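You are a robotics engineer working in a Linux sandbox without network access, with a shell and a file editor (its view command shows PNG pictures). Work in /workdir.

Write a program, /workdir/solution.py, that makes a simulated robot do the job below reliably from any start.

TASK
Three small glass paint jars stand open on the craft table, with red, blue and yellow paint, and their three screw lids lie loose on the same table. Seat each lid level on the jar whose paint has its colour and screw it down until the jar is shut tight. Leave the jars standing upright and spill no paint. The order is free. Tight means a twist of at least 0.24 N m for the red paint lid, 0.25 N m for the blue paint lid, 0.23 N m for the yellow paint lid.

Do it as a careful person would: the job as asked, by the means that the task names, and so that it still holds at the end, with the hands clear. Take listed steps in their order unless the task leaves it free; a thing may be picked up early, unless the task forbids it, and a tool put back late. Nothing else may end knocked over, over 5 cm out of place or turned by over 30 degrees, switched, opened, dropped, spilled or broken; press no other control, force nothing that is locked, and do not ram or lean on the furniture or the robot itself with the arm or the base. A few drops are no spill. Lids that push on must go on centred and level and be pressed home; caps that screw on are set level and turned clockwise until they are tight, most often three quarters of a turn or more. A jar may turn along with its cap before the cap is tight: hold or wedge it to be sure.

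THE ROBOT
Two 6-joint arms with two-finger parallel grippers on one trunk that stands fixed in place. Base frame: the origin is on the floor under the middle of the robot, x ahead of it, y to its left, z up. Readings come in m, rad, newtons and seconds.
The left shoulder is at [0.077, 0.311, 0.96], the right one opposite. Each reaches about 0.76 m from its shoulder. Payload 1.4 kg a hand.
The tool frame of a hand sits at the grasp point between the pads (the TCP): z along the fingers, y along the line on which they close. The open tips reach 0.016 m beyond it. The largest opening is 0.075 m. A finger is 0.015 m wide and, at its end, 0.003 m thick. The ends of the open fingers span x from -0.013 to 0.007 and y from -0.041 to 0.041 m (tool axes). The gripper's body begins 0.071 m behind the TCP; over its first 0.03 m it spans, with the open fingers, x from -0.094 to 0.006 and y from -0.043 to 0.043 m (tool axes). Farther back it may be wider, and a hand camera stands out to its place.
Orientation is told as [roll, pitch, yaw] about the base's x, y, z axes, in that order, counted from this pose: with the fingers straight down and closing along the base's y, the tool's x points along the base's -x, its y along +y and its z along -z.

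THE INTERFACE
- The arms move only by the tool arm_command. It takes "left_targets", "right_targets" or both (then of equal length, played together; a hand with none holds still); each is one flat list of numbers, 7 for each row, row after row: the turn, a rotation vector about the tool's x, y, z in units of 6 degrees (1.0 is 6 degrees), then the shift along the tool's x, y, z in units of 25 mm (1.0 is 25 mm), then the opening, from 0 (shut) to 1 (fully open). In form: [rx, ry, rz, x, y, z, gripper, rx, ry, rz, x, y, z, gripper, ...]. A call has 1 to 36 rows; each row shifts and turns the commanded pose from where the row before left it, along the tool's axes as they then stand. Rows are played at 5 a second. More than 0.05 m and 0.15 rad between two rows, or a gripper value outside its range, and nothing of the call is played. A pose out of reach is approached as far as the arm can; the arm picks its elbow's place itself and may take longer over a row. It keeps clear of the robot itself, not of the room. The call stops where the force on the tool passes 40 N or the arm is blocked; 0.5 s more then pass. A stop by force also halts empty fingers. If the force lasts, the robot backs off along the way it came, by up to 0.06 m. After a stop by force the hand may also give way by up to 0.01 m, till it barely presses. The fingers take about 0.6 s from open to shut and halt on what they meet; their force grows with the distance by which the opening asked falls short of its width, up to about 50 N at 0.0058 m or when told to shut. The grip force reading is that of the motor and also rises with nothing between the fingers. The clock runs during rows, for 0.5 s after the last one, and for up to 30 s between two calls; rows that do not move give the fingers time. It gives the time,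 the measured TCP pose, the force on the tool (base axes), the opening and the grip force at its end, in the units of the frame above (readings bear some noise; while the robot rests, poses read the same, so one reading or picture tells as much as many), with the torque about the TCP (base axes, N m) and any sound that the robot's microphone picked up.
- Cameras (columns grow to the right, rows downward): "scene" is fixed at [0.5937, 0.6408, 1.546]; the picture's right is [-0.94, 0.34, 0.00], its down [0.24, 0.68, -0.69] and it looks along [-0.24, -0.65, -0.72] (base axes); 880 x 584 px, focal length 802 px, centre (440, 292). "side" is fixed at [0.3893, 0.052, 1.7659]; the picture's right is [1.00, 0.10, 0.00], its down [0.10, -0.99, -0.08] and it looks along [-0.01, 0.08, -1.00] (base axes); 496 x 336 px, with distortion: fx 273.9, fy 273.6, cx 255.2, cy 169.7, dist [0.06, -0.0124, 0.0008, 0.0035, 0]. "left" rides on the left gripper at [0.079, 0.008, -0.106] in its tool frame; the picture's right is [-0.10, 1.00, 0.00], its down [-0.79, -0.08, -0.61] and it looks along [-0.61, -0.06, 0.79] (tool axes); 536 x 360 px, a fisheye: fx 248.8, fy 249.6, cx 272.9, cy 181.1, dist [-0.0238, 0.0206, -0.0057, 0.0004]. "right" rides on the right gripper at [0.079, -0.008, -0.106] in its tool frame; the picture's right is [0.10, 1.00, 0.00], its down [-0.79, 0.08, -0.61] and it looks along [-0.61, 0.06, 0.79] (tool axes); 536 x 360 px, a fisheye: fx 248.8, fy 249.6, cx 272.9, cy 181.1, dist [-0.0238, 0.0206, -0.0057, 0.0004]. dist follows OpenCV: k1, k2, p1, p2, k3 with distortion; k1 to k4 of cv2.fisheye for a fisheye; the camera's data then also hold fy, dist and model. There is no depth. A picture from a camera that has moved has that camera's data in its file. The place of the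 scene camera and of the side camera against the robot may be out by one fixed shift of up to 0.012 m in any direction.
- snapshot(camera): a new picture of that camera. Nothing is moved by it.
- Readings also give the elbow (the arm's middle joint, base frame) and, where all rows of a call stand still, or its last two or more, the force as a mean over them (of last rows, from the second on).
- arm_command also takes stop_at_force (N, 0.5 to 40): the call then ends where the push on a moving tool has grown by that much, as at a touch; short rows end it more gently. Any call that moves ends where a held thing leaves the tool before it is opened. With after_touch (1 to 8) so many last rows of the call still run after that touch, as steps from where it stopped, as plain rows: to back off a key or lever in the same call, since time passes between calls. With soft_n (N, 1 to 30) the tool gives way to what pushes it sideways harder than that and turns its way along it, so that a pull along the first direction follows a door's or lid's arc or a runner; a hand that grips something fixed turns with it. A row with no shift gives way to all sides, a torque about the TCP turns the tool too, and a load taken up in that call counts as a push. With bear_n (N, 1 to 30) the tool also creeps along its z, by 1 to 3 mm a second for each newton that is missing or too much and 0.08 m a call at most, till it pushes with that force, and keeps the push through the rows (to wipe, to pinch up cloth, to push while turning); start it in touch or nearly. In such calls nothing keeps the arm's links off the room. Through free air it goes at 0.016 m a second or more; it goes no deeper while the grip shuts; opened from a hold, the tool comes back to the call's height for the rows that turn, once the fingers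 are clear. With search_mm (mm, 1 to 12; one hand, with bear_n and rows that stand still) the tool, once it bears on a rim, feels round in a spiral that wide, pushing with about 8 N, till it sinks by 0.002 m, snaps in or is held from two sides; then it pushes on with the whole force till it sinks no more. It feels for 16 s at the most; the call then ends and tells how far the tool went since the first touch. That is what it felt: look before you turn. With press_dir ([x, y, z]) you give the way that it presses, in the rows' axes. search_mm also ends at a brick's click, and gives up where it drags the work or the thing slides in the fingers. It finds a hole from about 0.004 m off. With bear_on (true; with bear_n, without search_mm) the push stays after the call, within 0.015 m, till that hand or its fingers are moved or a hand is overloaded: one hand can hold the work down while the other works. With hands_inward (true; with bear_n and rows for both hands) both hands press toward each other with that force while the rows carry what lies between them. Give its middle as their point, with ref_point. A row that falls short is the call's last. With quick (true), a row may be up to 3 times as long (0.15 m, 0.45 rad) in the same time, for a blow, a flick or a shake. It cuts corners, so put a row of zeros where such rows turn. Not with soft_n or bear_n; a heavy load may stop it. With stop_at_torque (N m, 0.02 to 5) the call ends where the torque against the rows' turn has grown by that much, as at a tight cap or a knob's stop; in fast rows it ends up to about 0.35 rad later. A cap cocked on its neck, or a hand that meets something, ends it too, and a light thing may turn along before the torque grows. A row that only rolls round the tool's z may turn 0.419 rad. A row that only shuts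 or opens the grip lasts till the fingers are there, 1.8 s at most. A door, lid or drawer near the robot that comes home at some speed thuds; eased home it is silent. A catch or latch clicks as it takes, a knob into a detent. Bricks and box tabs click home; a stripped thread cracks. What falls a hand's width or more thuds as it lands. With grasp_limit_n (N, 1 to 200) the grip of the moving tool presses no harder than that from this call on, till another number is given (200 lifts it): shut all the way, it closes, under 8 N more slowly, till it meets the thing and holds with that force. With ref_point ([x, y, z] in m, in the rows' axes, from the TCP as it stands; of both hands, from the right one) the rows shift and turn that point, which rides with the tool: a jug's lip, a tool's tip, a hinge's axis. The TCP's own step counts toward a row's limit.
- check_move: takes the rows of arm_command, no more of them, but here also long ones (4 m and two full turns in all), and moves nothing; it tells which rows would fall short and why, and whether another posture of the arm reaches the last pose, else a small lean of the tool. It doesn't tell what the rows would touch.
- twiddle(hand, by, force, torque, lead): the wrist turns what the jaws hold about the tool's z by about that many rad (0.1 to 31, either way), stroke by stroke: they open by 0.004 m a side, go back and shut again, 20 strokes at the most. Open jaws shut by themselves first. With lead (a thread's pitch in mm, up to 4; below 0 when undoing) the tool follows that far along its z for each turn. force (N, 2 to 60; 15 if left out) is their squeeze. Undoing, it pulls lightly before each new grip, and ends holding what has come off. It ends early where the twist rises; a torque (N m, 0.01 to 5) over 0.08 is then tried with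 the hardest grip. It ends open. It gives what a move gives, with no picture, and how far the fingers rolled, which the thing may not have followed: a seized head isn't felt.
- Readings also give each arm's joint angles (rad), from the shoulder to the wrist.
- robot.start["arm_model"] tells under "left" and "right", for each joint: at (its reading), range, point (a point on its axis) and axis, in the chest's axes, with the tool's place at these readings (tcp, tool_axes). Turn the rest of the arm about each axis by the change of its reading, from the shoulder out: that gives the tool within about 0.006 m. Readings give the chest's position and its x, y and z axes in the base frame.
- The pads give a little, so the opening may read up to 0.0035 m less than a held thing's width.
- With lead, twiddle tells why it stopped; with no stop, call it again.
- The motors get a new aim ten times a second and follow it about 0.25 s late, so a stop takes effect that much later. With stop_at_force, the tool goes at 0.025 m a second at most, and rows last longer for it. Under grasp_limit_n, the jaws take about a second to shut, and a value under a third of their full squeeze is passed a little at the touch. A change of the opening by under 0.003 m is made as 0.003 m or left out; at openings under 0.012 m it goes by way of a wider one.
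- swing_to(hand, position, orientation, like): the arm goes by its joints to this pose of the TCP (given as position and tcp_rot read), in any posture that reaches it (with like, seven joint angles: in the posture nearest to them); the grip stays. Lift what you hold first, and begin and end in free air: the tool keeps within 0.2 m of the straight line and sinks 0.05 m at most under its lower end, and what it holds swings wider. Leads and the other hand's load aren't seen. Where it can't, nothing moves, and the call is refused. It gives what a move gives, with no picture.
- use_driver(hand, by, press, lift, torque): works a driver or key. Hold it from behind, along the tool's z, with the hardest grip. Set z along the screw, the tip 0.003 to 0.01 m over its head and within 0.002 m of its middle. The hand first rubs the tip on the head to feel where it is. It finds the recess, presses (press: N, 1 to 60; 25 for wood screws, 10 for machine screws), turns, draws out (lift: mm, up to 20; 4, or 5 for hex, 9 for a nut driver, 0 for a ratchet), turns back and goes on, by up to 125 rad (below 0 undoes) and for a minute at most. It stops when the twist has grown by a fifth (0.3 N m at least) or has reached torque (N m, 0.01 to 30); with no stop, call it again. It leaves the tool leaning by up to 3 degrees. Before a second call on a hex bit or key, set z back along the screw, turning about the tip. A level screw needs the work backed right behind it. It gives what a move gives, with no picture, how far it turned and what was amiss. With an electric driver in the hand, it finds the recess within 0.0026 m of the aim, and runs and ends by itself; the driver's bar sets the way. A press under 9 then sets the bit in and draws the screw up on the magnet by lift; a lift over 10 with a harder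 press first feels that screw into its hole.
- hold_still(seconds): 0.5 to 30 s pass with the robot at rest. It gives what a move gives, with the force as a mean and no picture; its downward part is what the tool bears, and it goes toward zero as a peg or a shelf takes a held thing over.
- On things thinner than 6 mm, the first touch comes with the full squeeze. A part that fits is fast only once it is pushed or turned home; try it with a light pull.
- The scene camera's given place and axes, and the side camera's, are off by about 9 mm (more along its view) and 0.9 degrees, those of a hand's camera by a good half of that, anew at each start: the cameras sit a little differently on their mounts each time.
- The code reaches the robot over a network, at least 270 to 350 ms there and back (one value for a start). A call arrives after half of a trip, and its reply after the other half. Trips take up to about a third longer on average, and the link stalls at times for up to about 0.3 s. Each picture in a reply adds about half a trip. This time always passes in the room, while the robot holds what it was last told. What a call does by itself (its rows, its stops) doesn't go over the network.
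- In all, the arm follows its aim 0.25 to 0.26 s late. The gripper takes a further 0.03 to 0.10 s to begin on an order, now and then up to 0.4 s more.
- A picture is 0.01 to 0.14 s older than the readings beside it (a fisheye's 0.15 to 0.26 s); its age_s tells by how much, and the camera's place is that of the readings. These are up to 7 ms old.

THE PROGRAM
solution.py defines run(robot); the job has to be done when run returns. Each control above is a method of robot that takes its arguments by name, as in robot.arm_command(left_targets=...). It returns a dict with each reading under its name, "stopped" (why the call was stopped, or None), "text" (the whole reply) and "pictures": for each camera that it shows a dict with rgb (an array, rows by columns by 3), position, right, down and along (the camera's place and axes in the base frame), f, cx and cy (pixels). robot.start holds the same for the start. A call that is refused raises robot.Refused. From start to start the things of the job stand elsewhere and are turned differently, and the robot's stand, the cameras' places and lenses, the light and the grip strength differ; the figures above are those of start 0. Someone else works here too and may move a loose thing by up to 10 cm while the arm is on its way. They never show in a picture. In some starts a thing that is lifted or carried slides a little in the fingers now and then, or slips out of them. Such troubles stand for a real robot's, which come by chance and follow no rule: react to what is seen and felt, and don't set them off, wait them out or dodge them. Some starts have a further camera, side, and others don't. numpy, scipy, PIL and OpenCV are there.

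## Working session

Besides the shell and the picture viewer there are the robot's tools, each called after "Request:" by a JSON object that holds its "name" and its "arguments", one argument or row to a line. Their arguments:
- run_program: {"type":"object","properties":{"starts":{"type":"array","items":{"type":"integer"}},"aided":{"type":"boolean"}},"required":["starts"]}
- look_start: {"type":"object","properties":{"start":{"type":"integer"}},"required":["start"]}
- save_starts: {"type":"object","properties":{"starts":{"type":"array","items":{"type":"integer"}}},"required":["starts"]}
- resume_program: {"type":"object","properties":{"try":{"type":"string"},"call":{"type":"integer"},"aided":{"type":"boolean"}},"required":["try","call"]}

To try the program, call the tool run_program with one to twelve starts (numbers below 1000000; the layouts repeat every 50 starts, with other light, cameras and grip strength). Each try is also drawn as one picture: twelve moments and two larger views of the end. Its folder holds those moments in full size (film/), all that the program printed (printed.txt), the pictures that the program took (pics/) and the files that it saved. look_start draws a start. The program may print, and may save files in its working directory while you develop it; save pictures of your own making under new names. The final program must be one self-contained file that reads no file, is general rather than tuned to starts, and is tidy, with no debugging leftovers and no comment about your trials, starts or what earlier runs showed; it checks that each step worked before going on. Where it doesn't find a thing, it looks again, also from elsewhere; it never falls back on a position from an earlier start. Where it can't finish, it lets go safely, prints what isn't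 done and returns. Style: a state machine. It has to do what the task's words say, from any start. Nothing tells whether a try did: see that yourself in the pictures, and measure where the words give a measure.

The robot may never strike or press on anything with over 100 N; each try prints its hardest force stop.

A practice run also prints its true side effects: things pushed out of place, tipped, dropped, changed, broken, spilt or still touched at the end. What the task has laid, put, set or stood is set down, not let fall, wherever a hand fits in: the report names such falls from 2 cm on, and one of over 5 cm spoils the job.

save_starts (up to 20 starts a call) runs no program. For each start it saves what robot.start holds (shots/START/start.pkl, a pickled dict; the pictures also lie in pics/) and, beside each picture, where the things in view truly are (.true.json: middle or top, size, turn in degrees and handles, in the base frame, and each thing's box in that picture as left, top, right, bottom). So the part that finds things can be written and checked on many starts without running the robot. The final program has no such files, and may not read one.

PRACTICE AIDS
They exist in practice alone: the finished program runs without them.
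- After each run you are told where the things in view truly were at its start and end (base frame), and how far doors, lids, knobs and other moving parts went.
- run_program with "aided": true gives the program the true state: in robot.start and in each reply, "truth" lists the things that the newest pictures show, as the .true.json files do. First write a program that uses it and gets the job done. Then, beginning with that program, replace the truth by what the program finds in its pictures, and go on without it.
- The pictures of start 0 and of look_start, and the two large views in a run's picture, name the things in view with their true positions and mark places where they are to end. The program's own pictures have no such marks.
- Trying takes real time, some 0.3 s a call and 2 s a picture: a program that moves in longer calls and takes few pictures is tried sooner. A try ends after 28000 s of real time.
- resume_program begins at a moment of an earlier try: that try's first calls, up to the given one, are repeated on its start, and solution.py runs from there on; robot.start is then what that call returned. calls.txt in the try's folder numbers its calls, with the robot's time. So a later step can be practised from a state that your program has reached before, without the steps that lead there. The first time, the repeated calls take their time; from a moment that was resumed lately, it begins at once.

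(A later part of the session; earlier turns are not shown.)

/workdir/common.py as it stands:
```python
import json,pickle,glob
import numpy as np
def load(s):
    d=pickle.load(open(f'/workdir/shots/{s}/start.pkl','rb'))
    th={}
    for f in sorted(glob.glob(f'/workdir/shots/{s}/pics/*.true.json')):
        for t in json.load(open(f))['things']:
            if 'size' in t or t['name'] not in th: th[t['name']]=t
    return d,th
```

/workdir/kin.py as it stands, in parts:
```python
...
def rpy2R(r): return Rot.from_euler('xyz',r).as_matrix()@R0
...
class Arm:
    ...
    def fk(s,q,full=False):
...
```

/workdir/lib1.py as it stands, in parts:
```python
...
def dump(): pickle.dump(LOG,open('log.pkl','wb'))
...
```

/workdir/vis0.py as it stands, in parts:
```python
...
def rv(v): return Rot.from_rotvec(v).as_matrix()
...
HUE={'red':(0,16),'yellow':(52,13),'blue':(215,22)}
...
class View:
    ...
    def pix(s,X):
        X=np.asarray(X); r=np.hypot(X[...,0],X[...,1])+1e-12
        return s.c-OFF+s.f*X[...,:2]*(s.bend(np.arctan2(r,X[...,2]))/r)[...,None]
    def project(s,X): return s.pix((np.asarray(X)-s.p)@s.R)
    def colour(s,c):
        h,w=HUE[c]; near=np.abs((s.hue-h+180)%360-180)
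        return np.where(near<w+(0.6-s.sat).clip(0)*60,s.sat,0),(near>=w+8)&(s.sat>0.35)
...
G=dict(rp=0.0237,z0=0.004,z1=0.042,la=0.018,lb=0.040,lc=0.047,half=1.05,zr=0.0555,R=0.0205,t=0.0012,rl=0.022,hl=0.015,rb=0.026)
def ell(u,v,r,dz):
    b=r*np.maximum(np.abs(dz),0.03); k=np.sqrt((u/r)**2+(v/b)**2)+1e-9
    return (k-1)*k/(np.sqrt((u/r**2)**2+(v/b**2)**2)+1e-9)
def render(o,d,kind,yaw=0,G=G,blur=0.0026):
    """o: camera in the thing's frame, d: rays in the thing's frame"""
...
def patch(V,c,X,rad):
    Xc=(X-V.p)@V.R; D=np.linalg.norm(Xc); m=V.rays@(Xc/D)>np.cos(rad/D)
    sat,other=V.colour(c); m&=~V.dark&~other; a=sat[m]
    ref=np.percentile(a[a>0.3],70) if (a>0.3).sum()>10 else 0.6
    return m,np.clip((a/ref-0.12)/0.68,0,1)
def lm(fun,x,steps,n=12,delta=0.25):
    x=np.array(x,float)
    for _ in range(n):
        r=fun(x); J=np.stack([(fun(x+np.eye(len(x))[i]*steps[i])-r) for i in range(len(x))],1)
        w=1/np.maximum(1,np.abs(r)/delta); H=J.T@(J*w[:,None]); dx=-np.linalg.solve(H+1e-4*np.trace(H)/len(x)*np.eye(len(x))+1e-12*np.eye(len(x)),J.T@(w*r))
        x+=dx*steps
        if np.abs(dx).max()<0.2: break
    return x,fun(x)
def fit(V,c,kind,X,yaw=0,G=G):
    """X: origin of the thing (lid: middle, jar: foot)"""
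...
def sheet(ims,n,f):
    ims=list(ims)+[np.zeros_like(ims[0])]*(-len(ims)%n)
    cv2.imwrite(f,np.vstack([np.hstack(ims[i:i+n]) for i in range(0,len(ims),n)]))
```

Request:
{"name": "run_program", "arguments": {
  "starts": [1,2,3,4,5,6]
}}

```text
start 1: the program ran to its end; ended at 135 s after 102 calls; force stops 0; side effects: none; picture: runs/013_start1/film.png
truly, at the start (base frame, m): red paint jar middle [0.494, 0.091, 0.794], turned -89.0 degrees; blue paint jar middle [0.469, -0.138, 0.794], turned -14.0 degrees; yellow paint jar middle [0.383, -0.226, 0.794], turned -4.0 degrees; yellow paint lid middle [0.46, -0.26, 0.767], turned -90.0 degrees; blue paint lid middle [0.41, -0.03, 0.767], turned -90.0 degrees; red paint lid middle [0.42, 0.12, 0.767], turned -90.0 degrees; small paper ring middle [0.691, -0.117, 0.781], its own corners [[0.697, -0.145, 0.762], [0.684, -0.143, 0.76], [0.689, -0.089, 0.76], [0.702, -0.09, 0.762]], 34% lying open
truly, at the end (base frame, m): red paint jar middle [0.494, 0.091, 0.794], turned -89.0 degrees; blue paint jar middle [0.469, -0.138, 0.794], turned -14.0 degrees; yellow paint jar middle [0.383, -0.226, 0.794], turned -4.0 degrees; yellow paint lid middle [0.46, -0.26, 0.767], turned -90.0 degrees; red paint lid middle [0.42, 0.12, 0.767], turned -90.0 degrees; paper beak middle [0.585, -0.515, 0.761], its own corners [[0.574, -0.501, 0.761], [0.581, -0.532, 0.761], [0.596, -0.529, 0.761], [0.589, -0.498, 0.761]], 100% lying open
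truly, parts that move: pupil of eye two turns from 0 (shut) to 360 (open) degrees: 0 at the start, 0 to 0 on the way, 0 at the end; pupil of eye one turns from 0 (shut) to 360 (open) degrees: -0.2 at the start, -0.2 to -0.2 on the way, -0.2 at the end

start 2: the program ran to its end; ended at 135 s after 102 calls; force stops 0; side effects: none; picture: runs/013_start2/film.png
truly, at the start (base frame, m): red paint jar middle [0.515, 0.202, 0.794], turned 137.0 degrees; blue paint jar middle [0.474, 0.033, 0.794], turned 91.0 degrees; yellow paint jar middle [0.407, -0.115, 0.794], turned -173.0 degrees; yellow paint lid middle [0.46, -0.21, 0.767], turned -90.0 degrees; blue paint lid middle [0.41, 0.02, 0.767], turned -90.0 degrees; red paint lid middle [0.42, 0.17, 0.767], turned -90.0 degrees; small paper ring middle [0.691, -0.067, 0.781], its own corners [[0.697, -0.095, 0.762], [0.684, -0.093, 0.76], [0.689, -0.039, 0.76], [0.702, -0.04, 0.762]], 34% lying open
truly, at the end (base frame, m): red paint jar middle [0.515, 0.202, 0.794], turned 137.0 degrees; blue paint jar middle [0.474, 0.033, 0.794], turned 91.0 degrees; yellow paint jar middle [0.407, -0.115, 0.794], turned -173.0 degrees; yellow paint lid middle [0.46, -0.21, 0.767], turned -90.0 degrees; red paint lid middle [0.42, 0.17, 0.767], turned -90.0 degrees; paper beak middle [0.585, -0.465, 0.761], its own corners [[0.574, -0.451, 0.761], [0.581, -0.482, 0.761], [0.596, -0.479, 0.761], [0.589, -0.448, 0.761]], 100% lying open; paper tail middle [0.59, -0.55, 0.761], its own corners [[0.581, -0.521, 0.761], [0.577, -0.569, 0.762], [0.583, -0.572, 0.762], [0.618, -0.538, 0.761]], 100% lying open
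truly, parts that move: pupil of eye two turns from 0 (shut) to 360 (open) degrees: 0 at the start, 0 to 0 on the way, 0 at the end; pupil of eye one turns from 0 (shut) to 360 (open) degrees: -0.2 at the start, -0.2 to -0.2 on the way, -0.2 at the end

start 3: the program ran to its end; ended at 139 s after 102 calls; force stops 0; side effects: none; picture: runs/013_start3/film.png
truly, at the start (base frame, m): red paint jar middle [0.56, 0.225, 0.794], turned 104.0 degrees; blue paint jar middle [0.498, -0.046, 0.794], turned -77.0 degrees; yellow paint jar middle [0.379, -0.113, 0.794], turned 113.0 degrees; blue paint lid middle [0.46, 0.02, 0.767], turned -90.0 degrees; yellow paint lid middle [0.51, -0.21, 0.767], turned -90.0 degrees; red paint lid middle [0.47, 0.17, 0.767], turned -90.0 degrees
truly, at the end (base frame, m): red paint jar middle [0.56, 0.225, 0.794], turned 104.0 degrees; blue paint jar middle [0.498, -0.046, 0.794], turned -77.0 degrees; yellow paint jar middle [0.379, -0.113, 0.794], turned 113.0 degrees; red paint lid middle [0.47, 0.17, 0.767], turned -90.0 degrees; yellow paint lid middle [0.51, -0.21, 0.767], turned -90.0 degrees
truly, parts that move: pupil of eye two turns from 0 (shut) to 360 (open) degrees: 0 at the start, 0 to 0 on the way, 0 at the end; pupil of eye one turns from 0 (shut) to 360 (open) degrees: -0.2 at the start, -0.2 to -0.2 on the way, -0.2 at the end

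start 4: the program ran to its end; ended at 130 s after 102 calls; force stops 0; side effects: none; picture: runs/013_start4/film.png
truly, at the start (base frame, m): red paint jar middle [0.498, 0.172, 0.794], turned 124.0 degrees; blue paint jar middle [0.484, -0.123, 0.794], turned 47.0 degrees; yellow paint jar middle [0.319, -0.113, 0.794], turned 55.0 degrees; yellow paint lid middle [0.46, -0.21, 0.767], turned -90.0 degrees; blue paint lid middle [0.41, 0.02, 0.767], turned -90.0 degrees; red paint lid middle [0.42, 0.17, 0.767], turned -90.0 degrees; small paper ring middle [0.691, -0.067, 0.781], its own corners [[0.697, -0.095, 0.762], [0.684, -0.093, 0.76], [0.689, -0.039, 0.76], [0.702, -0.04, 0.762]], 34% lying open
truly, at the end (base frame, m): red paint jar middle [0.498, 0.172, 0.794], turned 124.0 degrees; blue paint jar middle [0.484, -0.123, 0.794], turned 47.0 degrees; yellow paint jar middle [0.319, -0.113, 0.794], turned 55.0 degrees; red paint lid middle [0.42, 0.17, 0.767], turned -90.0 degrees; yellow paint lid middle [0.46, -0.21, 0.767], turned -90.0 degrees; paper beak middle [0.585, -0.465, 0.761], its own corners [[0.574, -0.451, 0.761], [0.581, -0.482, 0.761], [0.596, -0.479, 0.761], [0.589, -0.448, 0.761]], 100% lying open
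truly, parts that move: pupil of eye two turns from 0 (shut) to 360 (open) degrees: 0 at the start, 0 to 0 on the way, 0 at the end; pupil of eye one turns from 0 (shut) to 360 (open) degrees: -0.2 at the start, -0.2 to -0.2 on the way, -0.2 at the end

start 5: the program ran to its end; ended at 130 s after 102 calls; force stops 0; side effects: none; picture: runs/013_start5/film.png
truly, at the start (base frame, m): red paint jar middle [0.506, 0.176, 0.794], turned 99.0 degrees; blue paint jar middle [0.455, -0.135, 0.794], turned -93.0 degrees; yellow paint jar middle [0.385, -0.19, 0.794], turned -1.0 degrees; yellow paint lid middle [0.46, -0.21, 0.767], turned -90.0 degrees; blue paint lid middle [0.41, 0.02, 0.767], turned -90.0 degrees; red paint lid middle [0.42, 0.17, 0.767], turned -90.0 degrees
truly, at the end (base frame, m): red paint jar middle [0.506, 0.176, 0.794], turned 99.0 degrees; blue paint jar middle [0.455, -0.135, 0.794], turned -93.0 degrees; yellow paint jar middle [0.385, -0.19, 0.794], turned -1.0 degrees; yellow paint lid middle [0.46, -0.21, 0.767], turned -90.0 degrees; red paint lid middle [0.42, 0.17, 0.767], turned -90.0 degrees; paper beak middle [0.585, -0.465, 0.761], its own corners [[0.574, -0.451, 0.761], [0.581, -0.482, 0.761], [0.596, -0.479, 0.761], [0.589, -0.448, 0.761]], 100% lying open; paper tail middle [0.59, -0.55, 0.761], its own corners [[0.581, -0.521, 0.761], [0.577, -0.569, 0.762], [0.583, -0.572, 0.762], [0.618, -0.538, 0.761]], 100% lying open
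truly, parts that move: pupil of eye two turns from 0 (shut) to 360 (open) degrees: 0 at the start, 0 to 0 on the way, 0 at the end; pupil of eye one turns from 0 (shut) to 360 (open) degrees: -0.2 at the start, -0.2 to -0.2 on the way, -0.2 at the end

start 6: the program ran to its end; ended at 136 s after 102 calls; force stops 0; side effects: none; picture: runs/013_start6/film.png
truly, at the start (base frame, m): red paint jar middle [0.52, 0.217, 0.794], turned 82.0 degrees; blue paint jar middle [0.485, -0.051, 0.794], turned 57.0 degrees; yellow paint jar middle [0.319, -0.07, 0.794], turned 165.0 degrees; red paint lid middle [0.42, 0.22, 0.767], turned -90.0 degrees; blue paint lid middle [0.41, 0.07, 0.767], turned -90.0 degrees; yellow paint lid middle [0.46, -0.16, 0.767], turned -90.0 degrees
truly, at the end (base frame, m): red paint jar middle [0.52, 0.217, 0.794], turned 82.0 degrees; blue paint jar middle [0.485, -0.051, 0.794], turned 57.0 degrees; yellow paint jar middle [0.319, -0.07, 0.794], turned 165.0 degrees; red paint lid middle [0.42, 0.22, 0.767], turned -90.0 degrees; yellow paint lid middle [0.46, -0.16, 0.767], turned -90.0 degrees; paper beak middle [0.585, -0.415, 0.761], its own corners [[0.574, -0.401, 0.761], [0.581, -0.432, 0.761], [0.596, -0.429, 0.761], [0.589, -0.398, 0.761]], 100% lying open; paper tail middle [0.59, -0.5, 0.761], its own corners [[0.581, -0.471, 0.761], [0.577, -0.519, 0.762], [0.583, -0.522, 0.762], [0.618, -0.488, 0.761]], 100% lying open
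truly, parts that move: stapler top turns from -9 (shut) to -140 (open) degrees: -8.9 at the start, -8.9 to -8.9 on the way, -8.9 at the end; staple magazine turns from -7 (shut) to 2 (open) degrees: -6.6 at the start, -6.6 to -6.6 on the way, -6.6 at the end; pupil of eye two turns from 0 (shut) to 360 (open) degrees: 0 at the start, 0 to 0 on the way, 0 at the end; pupil of eye one turns from 0 (shut) to 360 (open) degrees: -0.2 at the start, -0.2 to -0.2 on the way, -0.2 at the end
```

```bash
cd /workdir && cat > c3.py <<'EOF'
import sys,pickle
from vis0 import *
from common import load
G.update(R=0.0212,rl=0.0212)
def things(s):
    th=load(s)[1]; T=[]
    for c in HUE:
        T.append((c,'jar',np.r_[th[c+' paint jar']['centre'][:2],0.76])); T.append((c,'lid',np.r_[th[c+' paint lid']['centre'][:2],0.7675]))
    return T
def coarse(V,T):
    maps={c:cv2.GaussianBlur(((V.colour(c)[0]>0.35)&~V.dark).astype(np.float32),(0,0),6) for c in HUE}
    X=np.array([x+[0,0,0.03*(k=='jar')] for c,k,x in T]); Xc=(X-V.p)@V.R
    g=np.radians(np.arange(-8,8.1,1)); W=np.stack(np.meshgrid(g,g,g[::2]),-1).reshape(-1,3); Rs=Rot.from_rotvec(W).as_matrix()
    px=V.pix(np.einsum('nj,wjk->wnk',Xc,Rs)); u=px[...,0].round().astype(int); v=px[...,1].round().astype(int); ok=(u>=0)&(u<V.w)&(v>=0)&(v<V.h)
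    sc=sum(maps[T[i][0]][v[:,i].clip(0,V.h-1),u[:,i].clip(0,V.w-1)]*ok[:,i] for i in range(len(T)))-5*(W**2).sum(1)
    V.R=V.R@Rs[sc.argmax()]
OUT=[]
for s in map(int,sys.argv[1:]):
    L=pickle.load(open(f'runs/013_start{s}/log.pkl','rb')); T=things(s); st=L[0][1]; out=[]
    for t,r in L:
        if t!='snap': continue
        n=list(r['pictures'])[0]; V=View(r['pictures'][n]); R0_,p0=V.R.copy(),V.p.copy(); coarse(V,T); obs=[]
        for c,k,X in T:
            u=V.project(X+[0,0,0.03*(k=='jar')])
            if not(25<u[0]<V.w-25 and 15<u[1]<V.h-15) or V.dark[int(u[1]),int(u[0])]: continue
            Y,yaw,e,m,a=fit(V,c,k,X)
            if len(a)<50: continue
            full=V.rays.reshape(-1,3); b=render(V.p-Y,full@V.R.T,k,yaw).reshape(V.h,V.w)*(V.rays@((Y-V.p)@V.R)>0.5*np.linalg.norm(Y-V.p))
            vis=b[m].sum()/max(b.sum(),1)*(b[0].sum()+b[-1].sum()+b[:,0].sum()+b[:,-1].sum()<1)
            mid=np.array([0,0,0.04*(k=='jar')])
            obs.append(dict(c=c,k=k,X=X+mid,Xc=(Y+mid-V.p)@V.R,e=e,vis=vis,yaw=yaw))
        out.append(dict(hand=n,R=R0_,p=p0,obs=obs,r={k:v for k,v in r.items() if k!='pictures'}))
    pickle.dump((st['arm_model'],out),open(f'v/obs{s}.pkl','wb'))
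EOF
time (python3 c3.py 1 2 3 & python3 c3.py 4 5 6; wait)
cat > c4.py <<'EOF'
import sys,pickle
from vis0 import *
from scipy.optimize import least_squares
from kin import rpy2R
np.set_printoptions(precision=1)
for s in map(int,sys.argv[1:]):
    M,out=pickle.load(open(f'v/obs{s}.pkl','rb'))
    for o in out:
        ob=[b for b in o['obs'] if b['vis']>0.9 and b['e']<(0.15 if b['k']=='lid' else 0.4)]
        n=o['hand']; Rt=rpy2R(o['r'][n+'_tcp_rot'])
        if len(ob)<4: print(s,n,len(ob)); continue
        X=np.array([b['X'] for b in ob]); Y=np.array([b['Xc'] for b in ob]); D=np.linalg.norm(Y,axis=1)
        def res(x):
            P=(X-o['p']-x[:3])@(rv(x[3:])@o['R']); return (P/np.linalg.norm(P,axis=1)[:,None]-Y/D[:,None]).ravel()*250
        f=least_squares(res,np.zeros(6),loss='soft_l1'); x=f.x
        print(s,n,len(ob),'dp(tool)',Rt.T@x[:3]*1e3,'rot(tool)',np.degrees(Rt.T@x[3:]),'rms',f"{np.sqrt((f.fun**2).sum()/(2*len(ob)-6)):.2f}",'range',' '.join(f"{b['c'][0]}{b['k'][0]}{100*(d/np.linalg.norm(b['X']-o['p']-x[:3])-1):+.0f}" for b,d in zip(ob,D)))
EOF
python3 c4.py 1 2 3
```

```text
real	1m19.797s
user	2m33.423s
sys	0m4.411s
Traceback (most recent call last):
  File "/workdir/c4.py", line 10, in <module>
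    n=o['hand']; Rt=rpy2R(o['r'][n+'_tcp_rot'])
                          ~~~~~~^^^^^^^^^^^^^^
KeyError: 'right_tcp_rot'
```

```bash
cd /workdir && python3 - <<'EOF'
import pickle
for s in range(1,7):
    L=pickle.load(open(f'runs/013_start{s}/log.pkl','rb')); M,out=pickle.load(open(f'v/obs{s}.pkl','rb')); i=0
    for t,r in L:
        if t=='snap': out[i]['r']={k:v for k,v in last.items() if k!='pictures'}; i+=1
        else: last=r
    pickle.dump((M,out),open(f'v/obs{s}.pkl','wb'))
EOF
sed -i 's/^        if t!=.snap.: continue/        if t!="snap": last=r; continue/; s/for k,v in r.items()/for k,v in last.items()/' c3.py; python3 c4.py 1 2 3
```

```text
1 right 5 dp(tool) [ 2.6 -0.4 -0. ] rot(tool) [ 0.3 -2.2 -1.7] rms 0.82 range rj+10 rl+2 yj+7 yl+5 bl-1
1 right 6 dp(tool) [ 3.7  6.4 -1.7] rot(tool) [ 2.3 -2.  -1.4] rms 0.77 range rj+12 rl+4 yj+7 yl+3 bj+3 bl-1
1 right 6 dp(tool) [7.8 2.3 0.5] rot(tool) [ 1.1 -2.9 -1.6] rms 0.85 range rj+10 rl+5 yj+7 yl+3 bj+4 bl-1
1 right 4 dp(tool) [ 3.  -2.7  0.5] rot(tool) [ 0.3 -2.  -1.6] rms 0.82 range rj+7 yj+6 yl+2 bl+0
1 right 5 dp(tool) [ 8.3  1.8 -2.3] rot(tool) [ 1.7 -3.8 -1.7] rms 0.70 range rj+6 rl+3 yj+4 bj+4 bl+1
1 right 5 dp(tool) [6.9 3.5 2.3] rot(tool) [ 1.9 -3.2 -1.4] rms 1.06 range rj+8 rl+2 yl+3 bj+3 bl-3
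1 right 4 dp(tool) [10.7  6.2 -6.2] rot(tool) [ 2.6 -3.9 -1.7] rms 0.80 range rj+7 rl+2 bj+3 bl-2
1 right 2
1 right 3
1 right 4 dp(tool) [ 4.5 -0.2  3.3] rot(tool) [ 0.8 -2.7 -1.9] rms 1.13 range yj+7 yl+1 bj+7 bl+0
1 right 4 dp(tool) [11.9 -5.3  5.5] rot(tool) [-0.7 -3.8 -2.3] rms 0.93 range rj+6 rl+0 yj+5 bl-1
1 right 4 dp(tool) [ 0.6  2.2 -5.4] rot(tool) [ 1.  -0.3 -2. ] rms 0.79 range rj+5 yl+2 bj+6 bl-3
1 right 4 dp(tool) [23.6  6.4  4. ] rot(tool) [ 1.3 -6.  -1.2] rms 0.70 range rj+9 rl+5 bj+3 bl-1
1 right 0
1 right 0
1 right 0
1 left 5 dp(tool) [-1.2 -4.8 -8.7] rot(tool) [-1.9  1.  -0.2] rms 0.50 range rj+5 yj+9 yl+6 bj+4 bl-2
1 left 5 dp(tool) [ 3.6 -3.  -9. ] rot(tool) [-0.9  1.5 -0.2] rms 0.38 range rl+0 yj+8 yl+4 bj+4 bl+1
1 left 5 dp(tool) [13.1 -6.1 -6.7] rot(tool) [-1.9 -0.6 -0.3] rms 0.60 range rj+4 rl-2 yl+3 bj+5 bl+0
1 left 5 dp(tool) [11.9 -4.7 -5.2] rot(tool) [-1.7 -0.7 -0.3] rms 0.65 range rj+4 rl-2 yl+2 bj+4 bl-1
1 left 3
1 left 6 dp(tool) [ 2.5 -3.  -6. ] rot(tool) [-1.7  1.3 -0.4] rms 0.79 range rj+4 rl-2 yj+6 yl+3 bj+6 bl-2
1 left 3
1 left 3
1 left 3
1 left 4 dp(tool) [  5.7  -4.1 -14.5] rot(tool) [-2.4  1.1 -0.4] rms 0.37 range yj+5 yl+3 bj+3 bl-3
1 left 4 dp(tool) [22.1  2.5  6.7] rot(tool) [ 0.5 -4.  -0.7] rms 0.29 range rj+1 rl-2 bj+6 bl+0
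1 left 2
1 left 5 dp(tool) [16.3 -0.8  2.1] rot(tool) [-1.3 -1.6 -0.4] rms 0.61 range rj+6 rl+2 yj+9 bj+4 bl-1
1 left 2
1 left 1
1 left 1
2 right 4 dp(tool) [8.8 3.  1.3] rot(tool) [-1.4 -0.8  2.4] rms 0.25 range rj+8 rl+3 yl+5 bl-0
2 right 6 dp(tool) [ 2.   1.8 -5. ] rot(tool) [-1.8 -0.7  2.1] rms 0.65 range rj+7 rl+3 yj+7 yl+3 bj+4 bl-1
2 right 5 dp(tool) [-3.4 -0.9 -7.9] rot(tool) [-2.   1.2  1.9] rms 0.81 range rj+1 yj+4 yl-0 bj+9 bl+0
2 right 4 dp(tool) [  9.4   1.4 -13.7] rot(tool) [-0.1 -1.6  1.9] rms 0.05 range rj-0 yj+1 bj+6 bl-2
2 right 5 dp(tool) [-2.1 -4.3 -6.1] rot(tool) [-2.1  1.1  1.9] rms 0.91 range rj+5 yj+8 yl+2 bj+4 bl-2
2 right 4 dp(tool) [-1.3 -5.9 -4.8] rot(tool) [-2.1  0.7  2.2] rms 0.11 range rj+5 yj+6 yl+0 bl-1
2 right 3
2 right 3
2 right 3
2 right 3
2 right 5 dp(tool) [ -5.1   2.5 -11. ] rot(tool) [-0.8  1.9  2. ] rms 0.57 range rl-1 yj+4 yl+1 bj+11 bl-1
2 right 2
2 right 6 dp(tool) [-0.2 -1.9 -5.8] rot(tool) [-1.2  1.3  1.8] rms 0.82 range rj+5 rl+2 yj+8 yl+3 bj+6 bl-0
2 right 2
2 right 1
2 right 1
2 left 5 dp(tool) [ -4.   -4.8 -12.8] rot(tool) [-1.   1.9 -1.3] rms 0.49 range rj+12 rl+4 yj+14 yl+10 bl+3
2 left 3
2 left 3
2 left 3
2 left 3
2 left 5 dp(tool) [ 8.1 -0.1 -0.8] rot(tool) [-1.1 -0.4 -0.8] rms 0.64 range rj+10 rl+1 yl+4 bj+6 bl-2
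2 left 2
2 left 2
2 left 2
2 left 3
2 left 3
2 left 3
2 left 4 dp(tool) [16.8  7.5  2.1] rot(tool) [ 0.4 -1.8 -0.5] rms 0.58 range rj+11 rl+6 bj+6 bl+1
2 left 1
2 left 0
2 left 0
3 right 5 dp(tool) [3.4 3.5 6.4] rot(tool) [-1.7 -0.8 -0.1] rms 0.41 range rj+5 rl+1 yj+7 yl+5 bl+2
3 right 5 dp(tool) [3.9 5.6 8.5] rot(tool) [-0.6 -1.7 -0. ] rms 0.53 range rj+7 rl+3 yj+8 yl+5 bl+2
3 right 4 dp(tool) [13.1  6.9  3.5] rot(tool) [ 0.  -3.  -0.3] rms 0.61 range rj+1 yj+6 bj+7 bl+3
3 right 4 dp(tool) [10.9  5.8  4.6] rot(tool) [ 0.1 -2.9 -0.2] rms 0.66 range rj-1 yj+5 bj+7 bl+3
3 right 5 dp(tool) [4.2 3.  5.3] rot(tool) [-1.2 -1.2  0.3] rms 1.33 range rj+0 yj+8 yl+2 bj+8 bl+4
3 right 5 dp(tool) [ 7.9  4.7 10.8] rot(tool) [-0.7 -2.2  0.1] rms 0.32 range rj+4 rl+1 yj+8 yl+2 bl+2
3 right 5 dp(tool) [7.4 4.9 6.5] rot(tool) [-0.7 -2.   0.1] rms 1.21 range rj+4 rl+2 yl+0 bj+6 bl+1
3 right 2
3 right 2
3 right 3
3 right 4 dp(tool) [14.6  2.3  4.6] rot(tool) [-1.2 -2.2 -0. ] rms 0.47 range rl+1 yj+6 bj+5 bl+0
3 right 3
3 right 6 dp(tool) [3.8 5.2 3.7] rot(tool) [-1.4 -0.7  0.5] rms 0.84 range rj+7 rl+3 yj+7 yl+6 bj+5 bl+1
3 right 2
3 right 1
3 right 0
3 left 3
3 left 4 dp(tool) [-9.7  4.1 -1.8] rot(tool) [ 2.4  2.3 -1.1] rms 0.58 range rj+8 yj+11 yl+7 bl+1
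3 left 5 dp(tool) [-7.4  1.5 -2.1] rot(tool) [ 1.4  2.9 -1.3] rms 0.91 range rl+0 yj+7 yl+6 bj+9 bl+1
3 left 5 dp(tool) [-7.1  2.8 -0.6] rot(tool) [ 1.6  2.9 -1.2] rms 1.21 range rl+1 yj+6 yl+4 bj+10 bl+3
3 left 3
3 left 5 dp(tool) [-5.4  4.3  1.8] rot(tool) [ 1.2  2.6 -1.5] rms 0.84 range rj+5 rl-2 yj+7 yl+4 bl+0
3 left 5 dp(tool) [-4.4  2.8  2.9] rot(tool) [ 1.5  2.3 -1. ] rms 0.93 range rj+10 rl-1 yl+7 bj+6 bl-2
3 left 2
3 left 3
3 left 4 dp(tool) [-4.   0.9 -8.6] rot(tool) [ 0.6  2.5 -1.8] rms 0.86 range yj+6 yl+3 bj+8 bl-2
3 left 3
3 left 3
3 left 6 dp(tool) [-6.1  2.4  1.3] rot(tool) [ 0.2  3.1 -0.9] rms 0.90 range rj+6 rl+2 yj+9 yl+7 bj+6 bl+1
3 left 2
3 left 0
3 left 0
```

```bash
cd /workdir && cat > c5.py <<'EOF'
import sys,pickle
from vis0 import *
from scipy.optimize import least_squares
from kin import rpy2R,Arm
np.set_printoptions(precision=1)
idx=[0,1,3,4,5,6]
def prep(s,n):
    M,out=pickle.load(open(f'v/obs{s}.pkl','rb')); A=Arm({'arm_model':M,'chest position':[0,0,0.96],'chest axes':np.eye(3)},n); P=[]
    for o in out:
        if o['hand']!=n: continue
        ob=[b for b in o['obs'] if b['vis']>0.9 and b['e']<(0.15 if b['k']=='lid' else 0.4)]
        if not ob: continue
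        p,R,pt,ax=A.fk(np.array(o['r'][n+'_joint angles']),True)
        tau=np.array([sum(m*np.cross(c-pt[i],[0,0,-9.8])@ax[i] for m,c,j in ((1.0,p+R@[-0.044,0,-0.11],5),(0.5,pt[4],3),(0.7,(pt[2]+pt[3])/2,2),(1.2,(pt[1]+pt[2])/2,1)) if j>=i) for i in range(6)])
        P.append(dict(o=o,ob=ob,pt=pt,ax=ax,Rt=rpy2R(o['r'][n+'_tcp_rot']),tau=tau,X=np.array([b['X'] for b in ob]),Y=np.array([b['Xc'] for b in ob]),jar=np.array([b['k']=='jar' for b in ob])))
    return P
def pose(P,x):
    o=P['o']; d=x[6:12]+x[12:18]*P['tau']; w=P['ax'].T@d+P['Rt']@x[3:6]
    return o['p']+np.cross(P['ax'],o['p']-P['pt']).T@d+P['Rt']@x[:3],rv(w)@o['R']
def resid(P,x):
    p,R=pose(P,x); Q=(P['X']+P['jar'][:,None]*[0,0,x[18]]-p)@R; Y=P['Y']
    return (Q/np.linalg.norm(Q,axis=1)[:,None]-Y/np.linalg.norm(Y,axis=1)[:,None])*250
def solve(PP,mode):
    sg=np.r_[[0.01]*3,[0.05]*3,[0.02 if mode>0 else 1e-6]*6,[0.02 if mode>1 else 1e-7]*6,0.005]
    f=least_squares(lambda z:np.r_[np.concatenate([resid(P,z*sg).ravel() for P in PP])/0.5,z],np.zeros(19),loss='soft_l1'); return f.x*sg
if __name__=='__main__':
  for s in map(int,sys.argv[1:]):
    for n in ('right','left'):
        PP=prep(s,n)
        for mode in (0,1,2):
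            x=solve(PP,mode); r=np.vstack([resid(P,x) for P in PP]); j=np.concatenate([P['jar'] for P in PP]); r=np.linalg.norm(r,axis=1)
            print(s,n[0],mode,f'lid {np.median(r[~j]):.2f} {np.percentile(r[~j],90):.2f} jar {np.median(r[j]):.2f} {np.percentile(r[j],90):.2f}',x[:3]*1e3,np.degrees(x[3:6]),np.degrees(x[6:12]) if mode else '',np.degrees(x[13:17]) if mode>1 else '',(x[18]*1e3).round(1))
EOF
python3 c5.py 1 2 3 4 5 6
```

```text
1 r 0 lid 1.97 3.35 jar 2.15 4.39 [ 3.5 -0.1  0.3] [ 0.9 -2.  -1.7]   -3.5
1 r 1 lid 0.87 1.81 jar 1.24 2.16 [ 6. -3. -0.] [ 0.4 -1.3 -1.4] [ 0.5 -0.1  0.2 -1.1  0.7  0. ]  -2.9
1 r 2 lid 0.83 1.39 jar 0.99 1.72 [ 2.4 -0.1  0.7] [ 1.  -0.7 -1.4] [ 0.4 -3.   1.9 -2.3  0.5  0. ] [ 0.2  0.   0.3 -0.4] -2.9
1 l 0 lid 1.74 3.99 jar 1.85 4.63 [10.7 -5.6 -7.5] [-2.1 -0.2 -0.4]   0.5
1 l 1 lid 1.08 1.91 jar 1.14 2.46 [ 6.9 -8.3 -8.3] [-1.8 -0.3  0.3] [-0.7  0.9 -0.5  0.8 -0.3  0. ]  -2.2
1 l 2 lid 1.02 1.72 jar 1.13 2.06 [ 4.8 -8.8 -2.1] [-1.7  0.1  0.1] [-0.5 -1.1  1.2  0.6 -0.1 -0.1] [ 0.1 -0.3  1.2  0.7] -2.3
2 r 0 lid 2.16 4.66 jar 2.17 4.56 [ 0.1 -3.  -8.7] [-1.6  0.7  1.9]   -1.4
2 r 1 lid 0.77 1.54 jar 0.91 1.86 [ 0.8  1.3 -9.6] [ 0.6 -0.5  0.8] [-1.3  1.  -0.4  0.2 -2.7  0.1]  -2.9
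2 r 2 lid 0.65 1.43 jar 0.82 1.74 [-0.1  1.3 -7.4] [ 0.6 -0.4  0.8] [-1.2  0.1 -0.7  0.1 -2.7  0.1] [0.  0.1 0.2 0.4] -2.6
2 l 0 lid 1.10 2.80 jar 1.09 2.77 [ 6.2  0.5 -4.5] [-0.4  0.1 -0.9]   -1.2
2 l 1 lid 0.66 1.60 jar 1.00 2.04 [ 5.7 -1.2 -7.2] [-1.2 -0.2 -0.4] [-0.8  1.4 -1.2  0.7 -1.3 -0.3]  -3.1
2 l 2 lid 0.67 1.42 jar 0.88 2.12 [ 4.  -1.5 -4.6] [-1.2  0.1 -0.5] [-0.6 -0.3 -0.6  0.2 -1.  -0.2] [ 0.1  0.1  0.4 -0.1] -3.0
3 r 0 lid 1.71 3.04 jar 1.39 5.10 [5.6 2.7 7.7] [-1.2 -1.3 -0.1]   -3.2
3 r 1 lid 0.70 1.42 jar 1.14 1.93 [7.4 0.5 7.6] [-0.5 -0.8 -0.1] [ 0.2 -0.  -0.2 -0.6 -0.5  0.2]  -2.5
3 r 2 lid 0.46 1.08 jar 1.01 1.52 [4.7 1.8 7.2] [-0.  -0.4 -0.2] [ 0.1 -1.9  0.9 -1.6 -0.8  0.2] [ 0.1  0.1 -0.   0.1] -2.2
3 l 0 lid 2.32 6.12 jar 2.64 5.19 [-1.5  2.8  1.2] [ 1.2  1.7 -1.4]   -0.3
3 l 1 lid 0.83 1.94 jar 1.23 2.44 [-5.3 -1.2 -3.9] [-0.8  0.6 -0.1] [-1.4  1.6 -0.9  1.1 -2.9 -0. ]  -1.8
3 l 2 lid 0.91 1.56 jar 1.14 2.15 [-5.5 -0.6  2.4] [-0.4  0.6 -0.3] [-1.2  0.5 -1.7  1.1 -2.5 -0. ] [0.  0.2 0.4 0.2] -2.3
4 r 0 lid 0.87 2.24 jar 1.15 2.18 [-2.   4.5  5.6] [ 0.2 -0.5 -1.5]   -1.3
4 r 1 lid 0.98 1.78 jar 1.26 2.21 [-2.9  4.6  3.4] [ 0.5 -0.5 -1.7] [-0.2  0.7 -0.4  0.2 -0.4  0. ]  -2.2
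4 r 2 lid 0.89 1.52 jar 1.18 1.90 [-4.7  5.1  5.9] [ 0.4 -0.1 -1.5] [-0.1 -1.2  0.3 -0.4 -0.3 -0.1] [ 0.1  0.1  0.4 -0.8] -2.2
4 l 0 lid 1.14 1.87 jar 1.05 1.80 [-0.6 -0.4  2.4] [ 1.2 -0.2 -2.4]   -1.1
4 l 1 lid 0.56 0.99 jar 1.02 1.83 [-0.7 -1.3  1.1] [ 0.6 -0.6 -2.4] [-0.3  0.8 -0.7  0.4 -0.9 -0.3]  -1.7
4 l 2 lid 0.61 1.00 jar 0.74 1.57 [-1.8 -2.5  6.9] [ 0.4 -0.5 -2.5] [-0.3 -1.2 -0.7  0.2 -0.9 -0.4] [0.1 0.2 0.5 1.6] -2.0
5 r 0 lid 1.38 3.20 jar 1.81 4.08 [  7.2  -5.6 -14.5] [-0.9  0.3  0. ]   -1.2
5 r 1 lid 0.60 1.61 jar 0.71 2.10 [  8.5  -3.  -16.3] [ 0.5 -0.7 -0.3] [-0.8  1.  -0.6  0.3 -1.9 -0.3]  -3.2
5 r 2 lid 0.54 1.34 jar 0.68 2.07 [  8.   -2.7 -12.8] [ 0.5 -0.6 -0.2] [-0.8  0.  -0.5  0.3 -1.9 -0.3] [0.  0.  0.4 1.1] -3.0
5 l 0 lid 2.19 5.96 jar 2.23 3.74 [  4.9 -12.6   1.2] [-2.9 -1.5 -2.8]   0.8
5 l 1 lid 0.77 1.77 jar 1.23 2.97 [ -1.5 -11.8  -0.2] [-0.9 -0.9 -1.7] [-0.1  0.4 -0.1  0.8  1.6  0.7]  -1.4
5 l 2 lid 0.84 1.82 jar 0.91 2.81 [ -3.  -12.1   3.7] [-1.  -0.6 -1.6] [ 0.  -1.3 -0.1  0.4  1.7  0.9] [0.1 0.2 0.4 0.1] -1.7
6 r 0 lid 2.95 6.92 jar 3.00 6.22 [ 3.  -4.6 -5.3] [1.  2.3 0.1]   0.3
6 r 1 lid 1.37 2.39 jar 1.30 2.88 [-0.1 -1.5 -6.1] [ 1.1  0.9 -0.9] [-1.2  1.9 -1.1  1.4 -1.5 -0.3]  -2.1
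6 r 2 lid 1.33 2.09 jar 1.06 2.04 [-0.8 -1.9  3.7] [ 0.9  1.  -0.9] [-1.   0.3 -0.1  1.7 -1.2 -0.2] [ 0.  -0.2  1.4  0.4] -2.8
6 l 0 lid 1.50 3.73 jar 1.53 3.09 [ 5.3  4.8 -4.6] [ 1.4  0.9 -1.7]   -1.6
6 l 1 lid 0.64 1.26 jar 0.81 1.24 [ 5.6  1.7 -6.4] [-0.3 -0.1 -0.5] [-1.   1.2 -0.9  0.8 -2.   0.2]  -1.9
6 l 2 lid 0.61 1.14 jar 0.75 1.04 [ 3.7  1.1 -3.2] [-0.4  0.1 -0.5] [-1.  -0.6 -1.2  0.3 -2.   0.3] [0.1 0.3 0.1 0.6] -2.3
```

```bash
cd /workdir && cat > c6.py <<'EOF'
from c5 import *
import vis0
from common import load
np.set_printoptions(precision=4)
D=[]
for s in range(1,7):
    L=[r for t,r in pickle.load(open(f'runs/013_start{s}/log.pkl','rb')) if t=='snap']; out=pickle.load(open(f'v/obs{s}.pkl','rb'))[1]; th=load(s)[1]
    for n in ('right','left'):
        PP=prep(s,n); x=solve(PP,2)
        for P in PP:
            i=[k for k,o in enumerate(out) if np.allclose(o['p'],P['o']['p'])][0]; V=View(L[i]['pictures'][n]); V.p,V.R=pose(P,x)
            for b in P['ob']:
                if b['k']=='jar' and b['vis']>0.98 and np.linalg.norm(b['Xc'])<0.26:
                    X=b['X']-[0,0,0.04]; m,a=patch(V,b['c'],X+[0,0,0.033],0.046); ty=th[b['c']+' paint jar']['yaw']
                    ys,xs=np.nonzero(m); sl=(slice(ys.min(),ys.max()+1),slice(xs.min(),xs.max()+1))
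                    D.append(dict(s=s,c=b['c'],o=V.p-X,d=V.rays[m]@V.R.T,a=a,m=m[sl],rgb=V.rgb[sl],ty=np.radians(ty),yaw=b['yaw']))
pickle.dump(D,open('v/jars.pkl','wb')); print(len(D)); print(np.array([(np.degrees(d['yaw']-d['ty'])+180)%360-180 for d in D]).round().astype(int))
EOF
python3 c6.py
```

```text
47
[ 165  164  171 -101 -125  -15  173 -125   17  -58  -44  -65    8  148   91  -11   28   52  -72   53   45   11   13  -75 -154  -12 -113 -143  171 -168   35  125  155
   53   61 -167 -168   34  174   84   12  -94  109  128   30   15  -20]
```

```bash
cd /workdir && cat > c7.py <<'EOF'
from vis0 import *
import pickle
from scipy.optimize import least_squares
D=pickle.load(open('v/jars.pkl','rb'))
def rend(o,d,yaw,G,blur=0.0022):
    dx,dy,dz=d.T; s=np.hypot(dx,dy)+1e-6
    u=(o[1]*dx-o[0]*dy)/s; v=o[2]*s-dz*(o[0]*dx+o[1]*dy)/s
    sg=G['blur']*np.linalg.norm(o-[0,0,0.03])
    def cyl(r,a,b): return expit(-ell(u,v-np.clip(v,a*s,b*s),r,dz)/sg)
    a=G['side']*cyl(G['rp'],G['z0'],G['z1']); a=a+(1-a)*G['top']*cyl(G['rp'],G['z1'],G['z1']); rb=G['rb']
    sn=np.clip(u/rb,-1,1); cs=np.sqrt(1-sn**2); ph=np.arcsin(sn); inside=expit((rb-np.abs(u))/sg); az=np.arctan2(dy,dx)
    for side in (-1,1):
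        ang=az+ph if side==-1 else az+np.pi-ph
        on=inside*expit((G['half']-np.abs((ang-yaw+np.pi)%(2*np.pi)-np.pi))*rb*(cs+0.3)/sg)
        h=v-side*dz*rb*cs; A,B,C=(expit((h-G[z]*s)/sg) for z in ('la','lb','lc'))
        if side==-1: a=a+(1-a)*on*(B-C)*G['far']
        else: a=a*(1-on*(A-C))+on*(B-C)
    e=ell(u,v-G['zr']*s,G['R'],dz); ring=expit((G['t']-e)/sg)-expit((-G['t']-e)/sg)
    return a+(1-a)*ring
G=dict(rp=0.0237,z0=0.004,z1=0.041,la=0.018,lb=0.040,lc=0.047,half=1.05,zr=0.0555,R=0.0212,t=0.0012,rb=0.026,side=0.8,top=0.9,far=0.3,blur=0.0022)
K=list(G); x0=np.array([G[k] for k in K]); sc=np.array([0.002 if abs(G[k])<0.1 else 0.2 for k in K]); sc[-1]=0.001
for d in D: d['y']=d['ty']-np.pi/2; d['off']=np.zeros(3)
for it in range(3):
    f=least_squares(lambda z:np.r_[np.concatenate([(rend(d['o']+d['off'],d['d'],d['y'],dict(zip(K,x0+z*sc)))-d['a'])[::3] for d in D]),z*0.5],np.zeros(len(K)),loss='soft_l1',f_scale=0.2,max_nfev=12,diff_step=None)
    G=dict(zip(K,x0+f.x*sc)); print({k:round(float(v),4) for k,v in G.items()},f.cost)
    for d in D:
        d['off']=lm(lambda o:np.r_[rend(d['o']+o,d['d'],d['y'],G)-d['a'],o*[1e3,1e3,3e3]],d['off'],np.full(3,1e-4))[0]
    m=np.mean([d['off'] for d in D],0); print(m*1e3,np.std([d['off'] for d in D],0)*1e3)
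ims=[]
for d in D[::2]:
    b=rend(d['o']+d['off'],d['d'],d['y'],G); o=np.full(d['rgb'].shape,128,np.uint8); o[d['m']]=(np.stack([b,d['a'],d['a']],1)*255).clip(0,255)
    ims.append(cv2.resize(np.hstack([d['rgb'][:,:,::-1],o]),(400,200),interpolation=cv2.INTER_CUBIC))
sheet(ims,4,'v/a.png')
EOF
time python3 c7.py
```

```text
{'rp': 0.0228, 'z0': 0.005, 'z1': 0.0375, 'la': 0.0095, 'lb': 0.0331, 'lc': 0.0463, 'half': 1.2386, 'zr': 0.0532, 'R': 0.0196, 't': 0.0015, 'rb': 0.0244, 'side': 0.6036, 'top': 0.9797, 'far': 0.2916, 'blur': 0.0031} 976.3293532711878
[-0.138  -0.2824 -0.1289] [1.2569 1.6    2.3106]
{'rp': 0.0229, 'z0': 0.0055, 'z1': 0.038, 'la': 0.0102, 'lb': 0.0353, 'lc': 0.0493, 'half': 1.2394, 'zr': 0.0528, 'R': 0.0199, 't': 0.0014, 'rb': 0.0247, 'side': 0.6069, 'top': 0.9759, 'far': 0.1177, 'blur': 0.0025} 810.0664946430488
[-0.058  -0.2783 -0.1601] [1.2482 1.6196 2.313 ]
{'rp': 0.0229, 'z0': 0.0054, 'z1': 0.0376, 'la': 0.0094, 'lb': 0.0343, 'lc': 0.0432, 'half': 1.2383, 'zr': 0.0533, 'R': 0.0197, 't': 0.0014, 'rb': 0.0243, 'side': 0.5926, 'top': 0.9781, 'far': 0.3712, 'blur': 0.0025} 797.1106511922947
[ 0.0217 -0.2281 -0.2387] [1.2742 1.6678 2.3638]
real	0m40.687s
user	0m46.276s
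sys	0m0.312s
```

View /workdir/v/a.png

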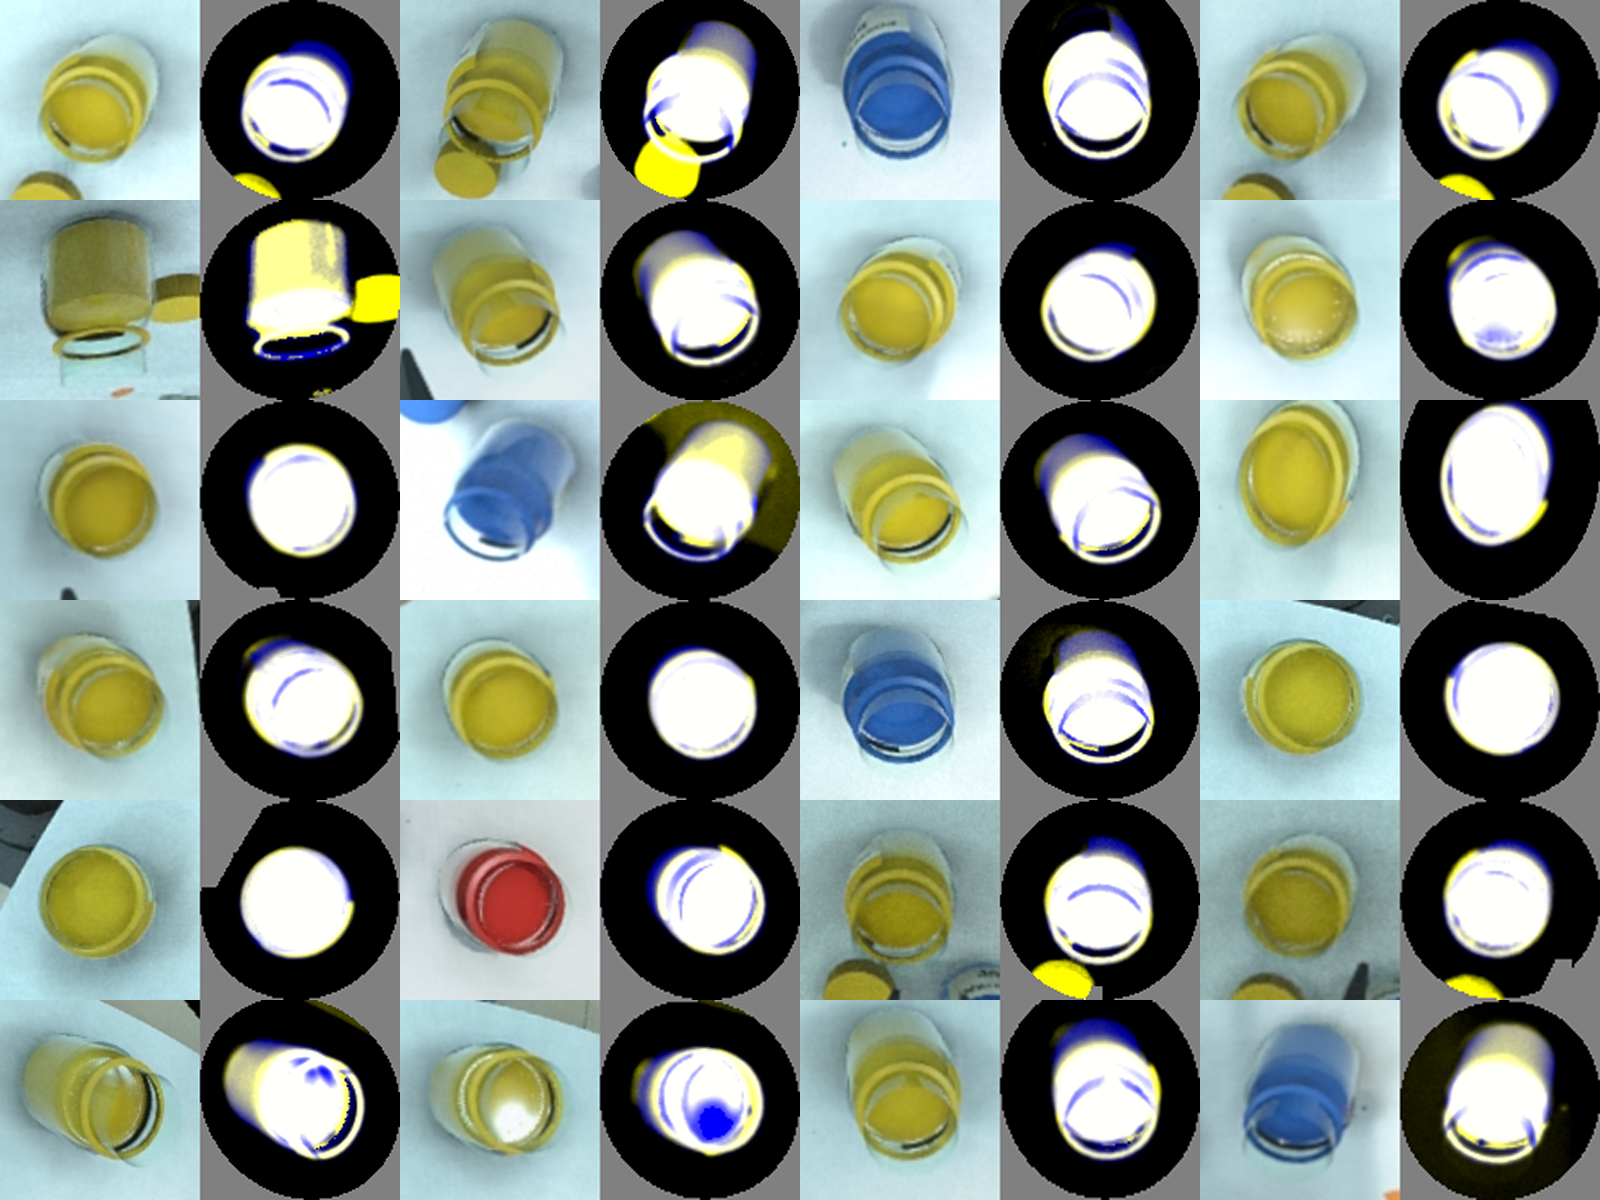

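```bash
cd /workdir && python3 - <<'EOF'
from vis0 import *
import pickle
from common import load
from kin import rpy2R
ims=[]
for s,n in ((4,'right'),(2,'left')):
    d,_=load(s); P=d['pictures'][n]
    L=[r['pictures'][n]['rgb'] for t,r in pickle.load(open(f'runs/013_start{s}/log.pkl','rb')) if t=='snap' and n in r['pictures']]
    mx=np.max(np.array(L[:8]),0)
    for im in (P['rgb'],mx):
        im=(255*(im/255.)**0.6).astype(np.uint8)
        ims.append(cv2.resize(im[130:340,70:470,::-1],None,fx=2,fy=2,interpolation=cv2.INTER_CUBIC))
sheet(ims,2,'v/a.png')
EOF
```

```text
(no output)
```

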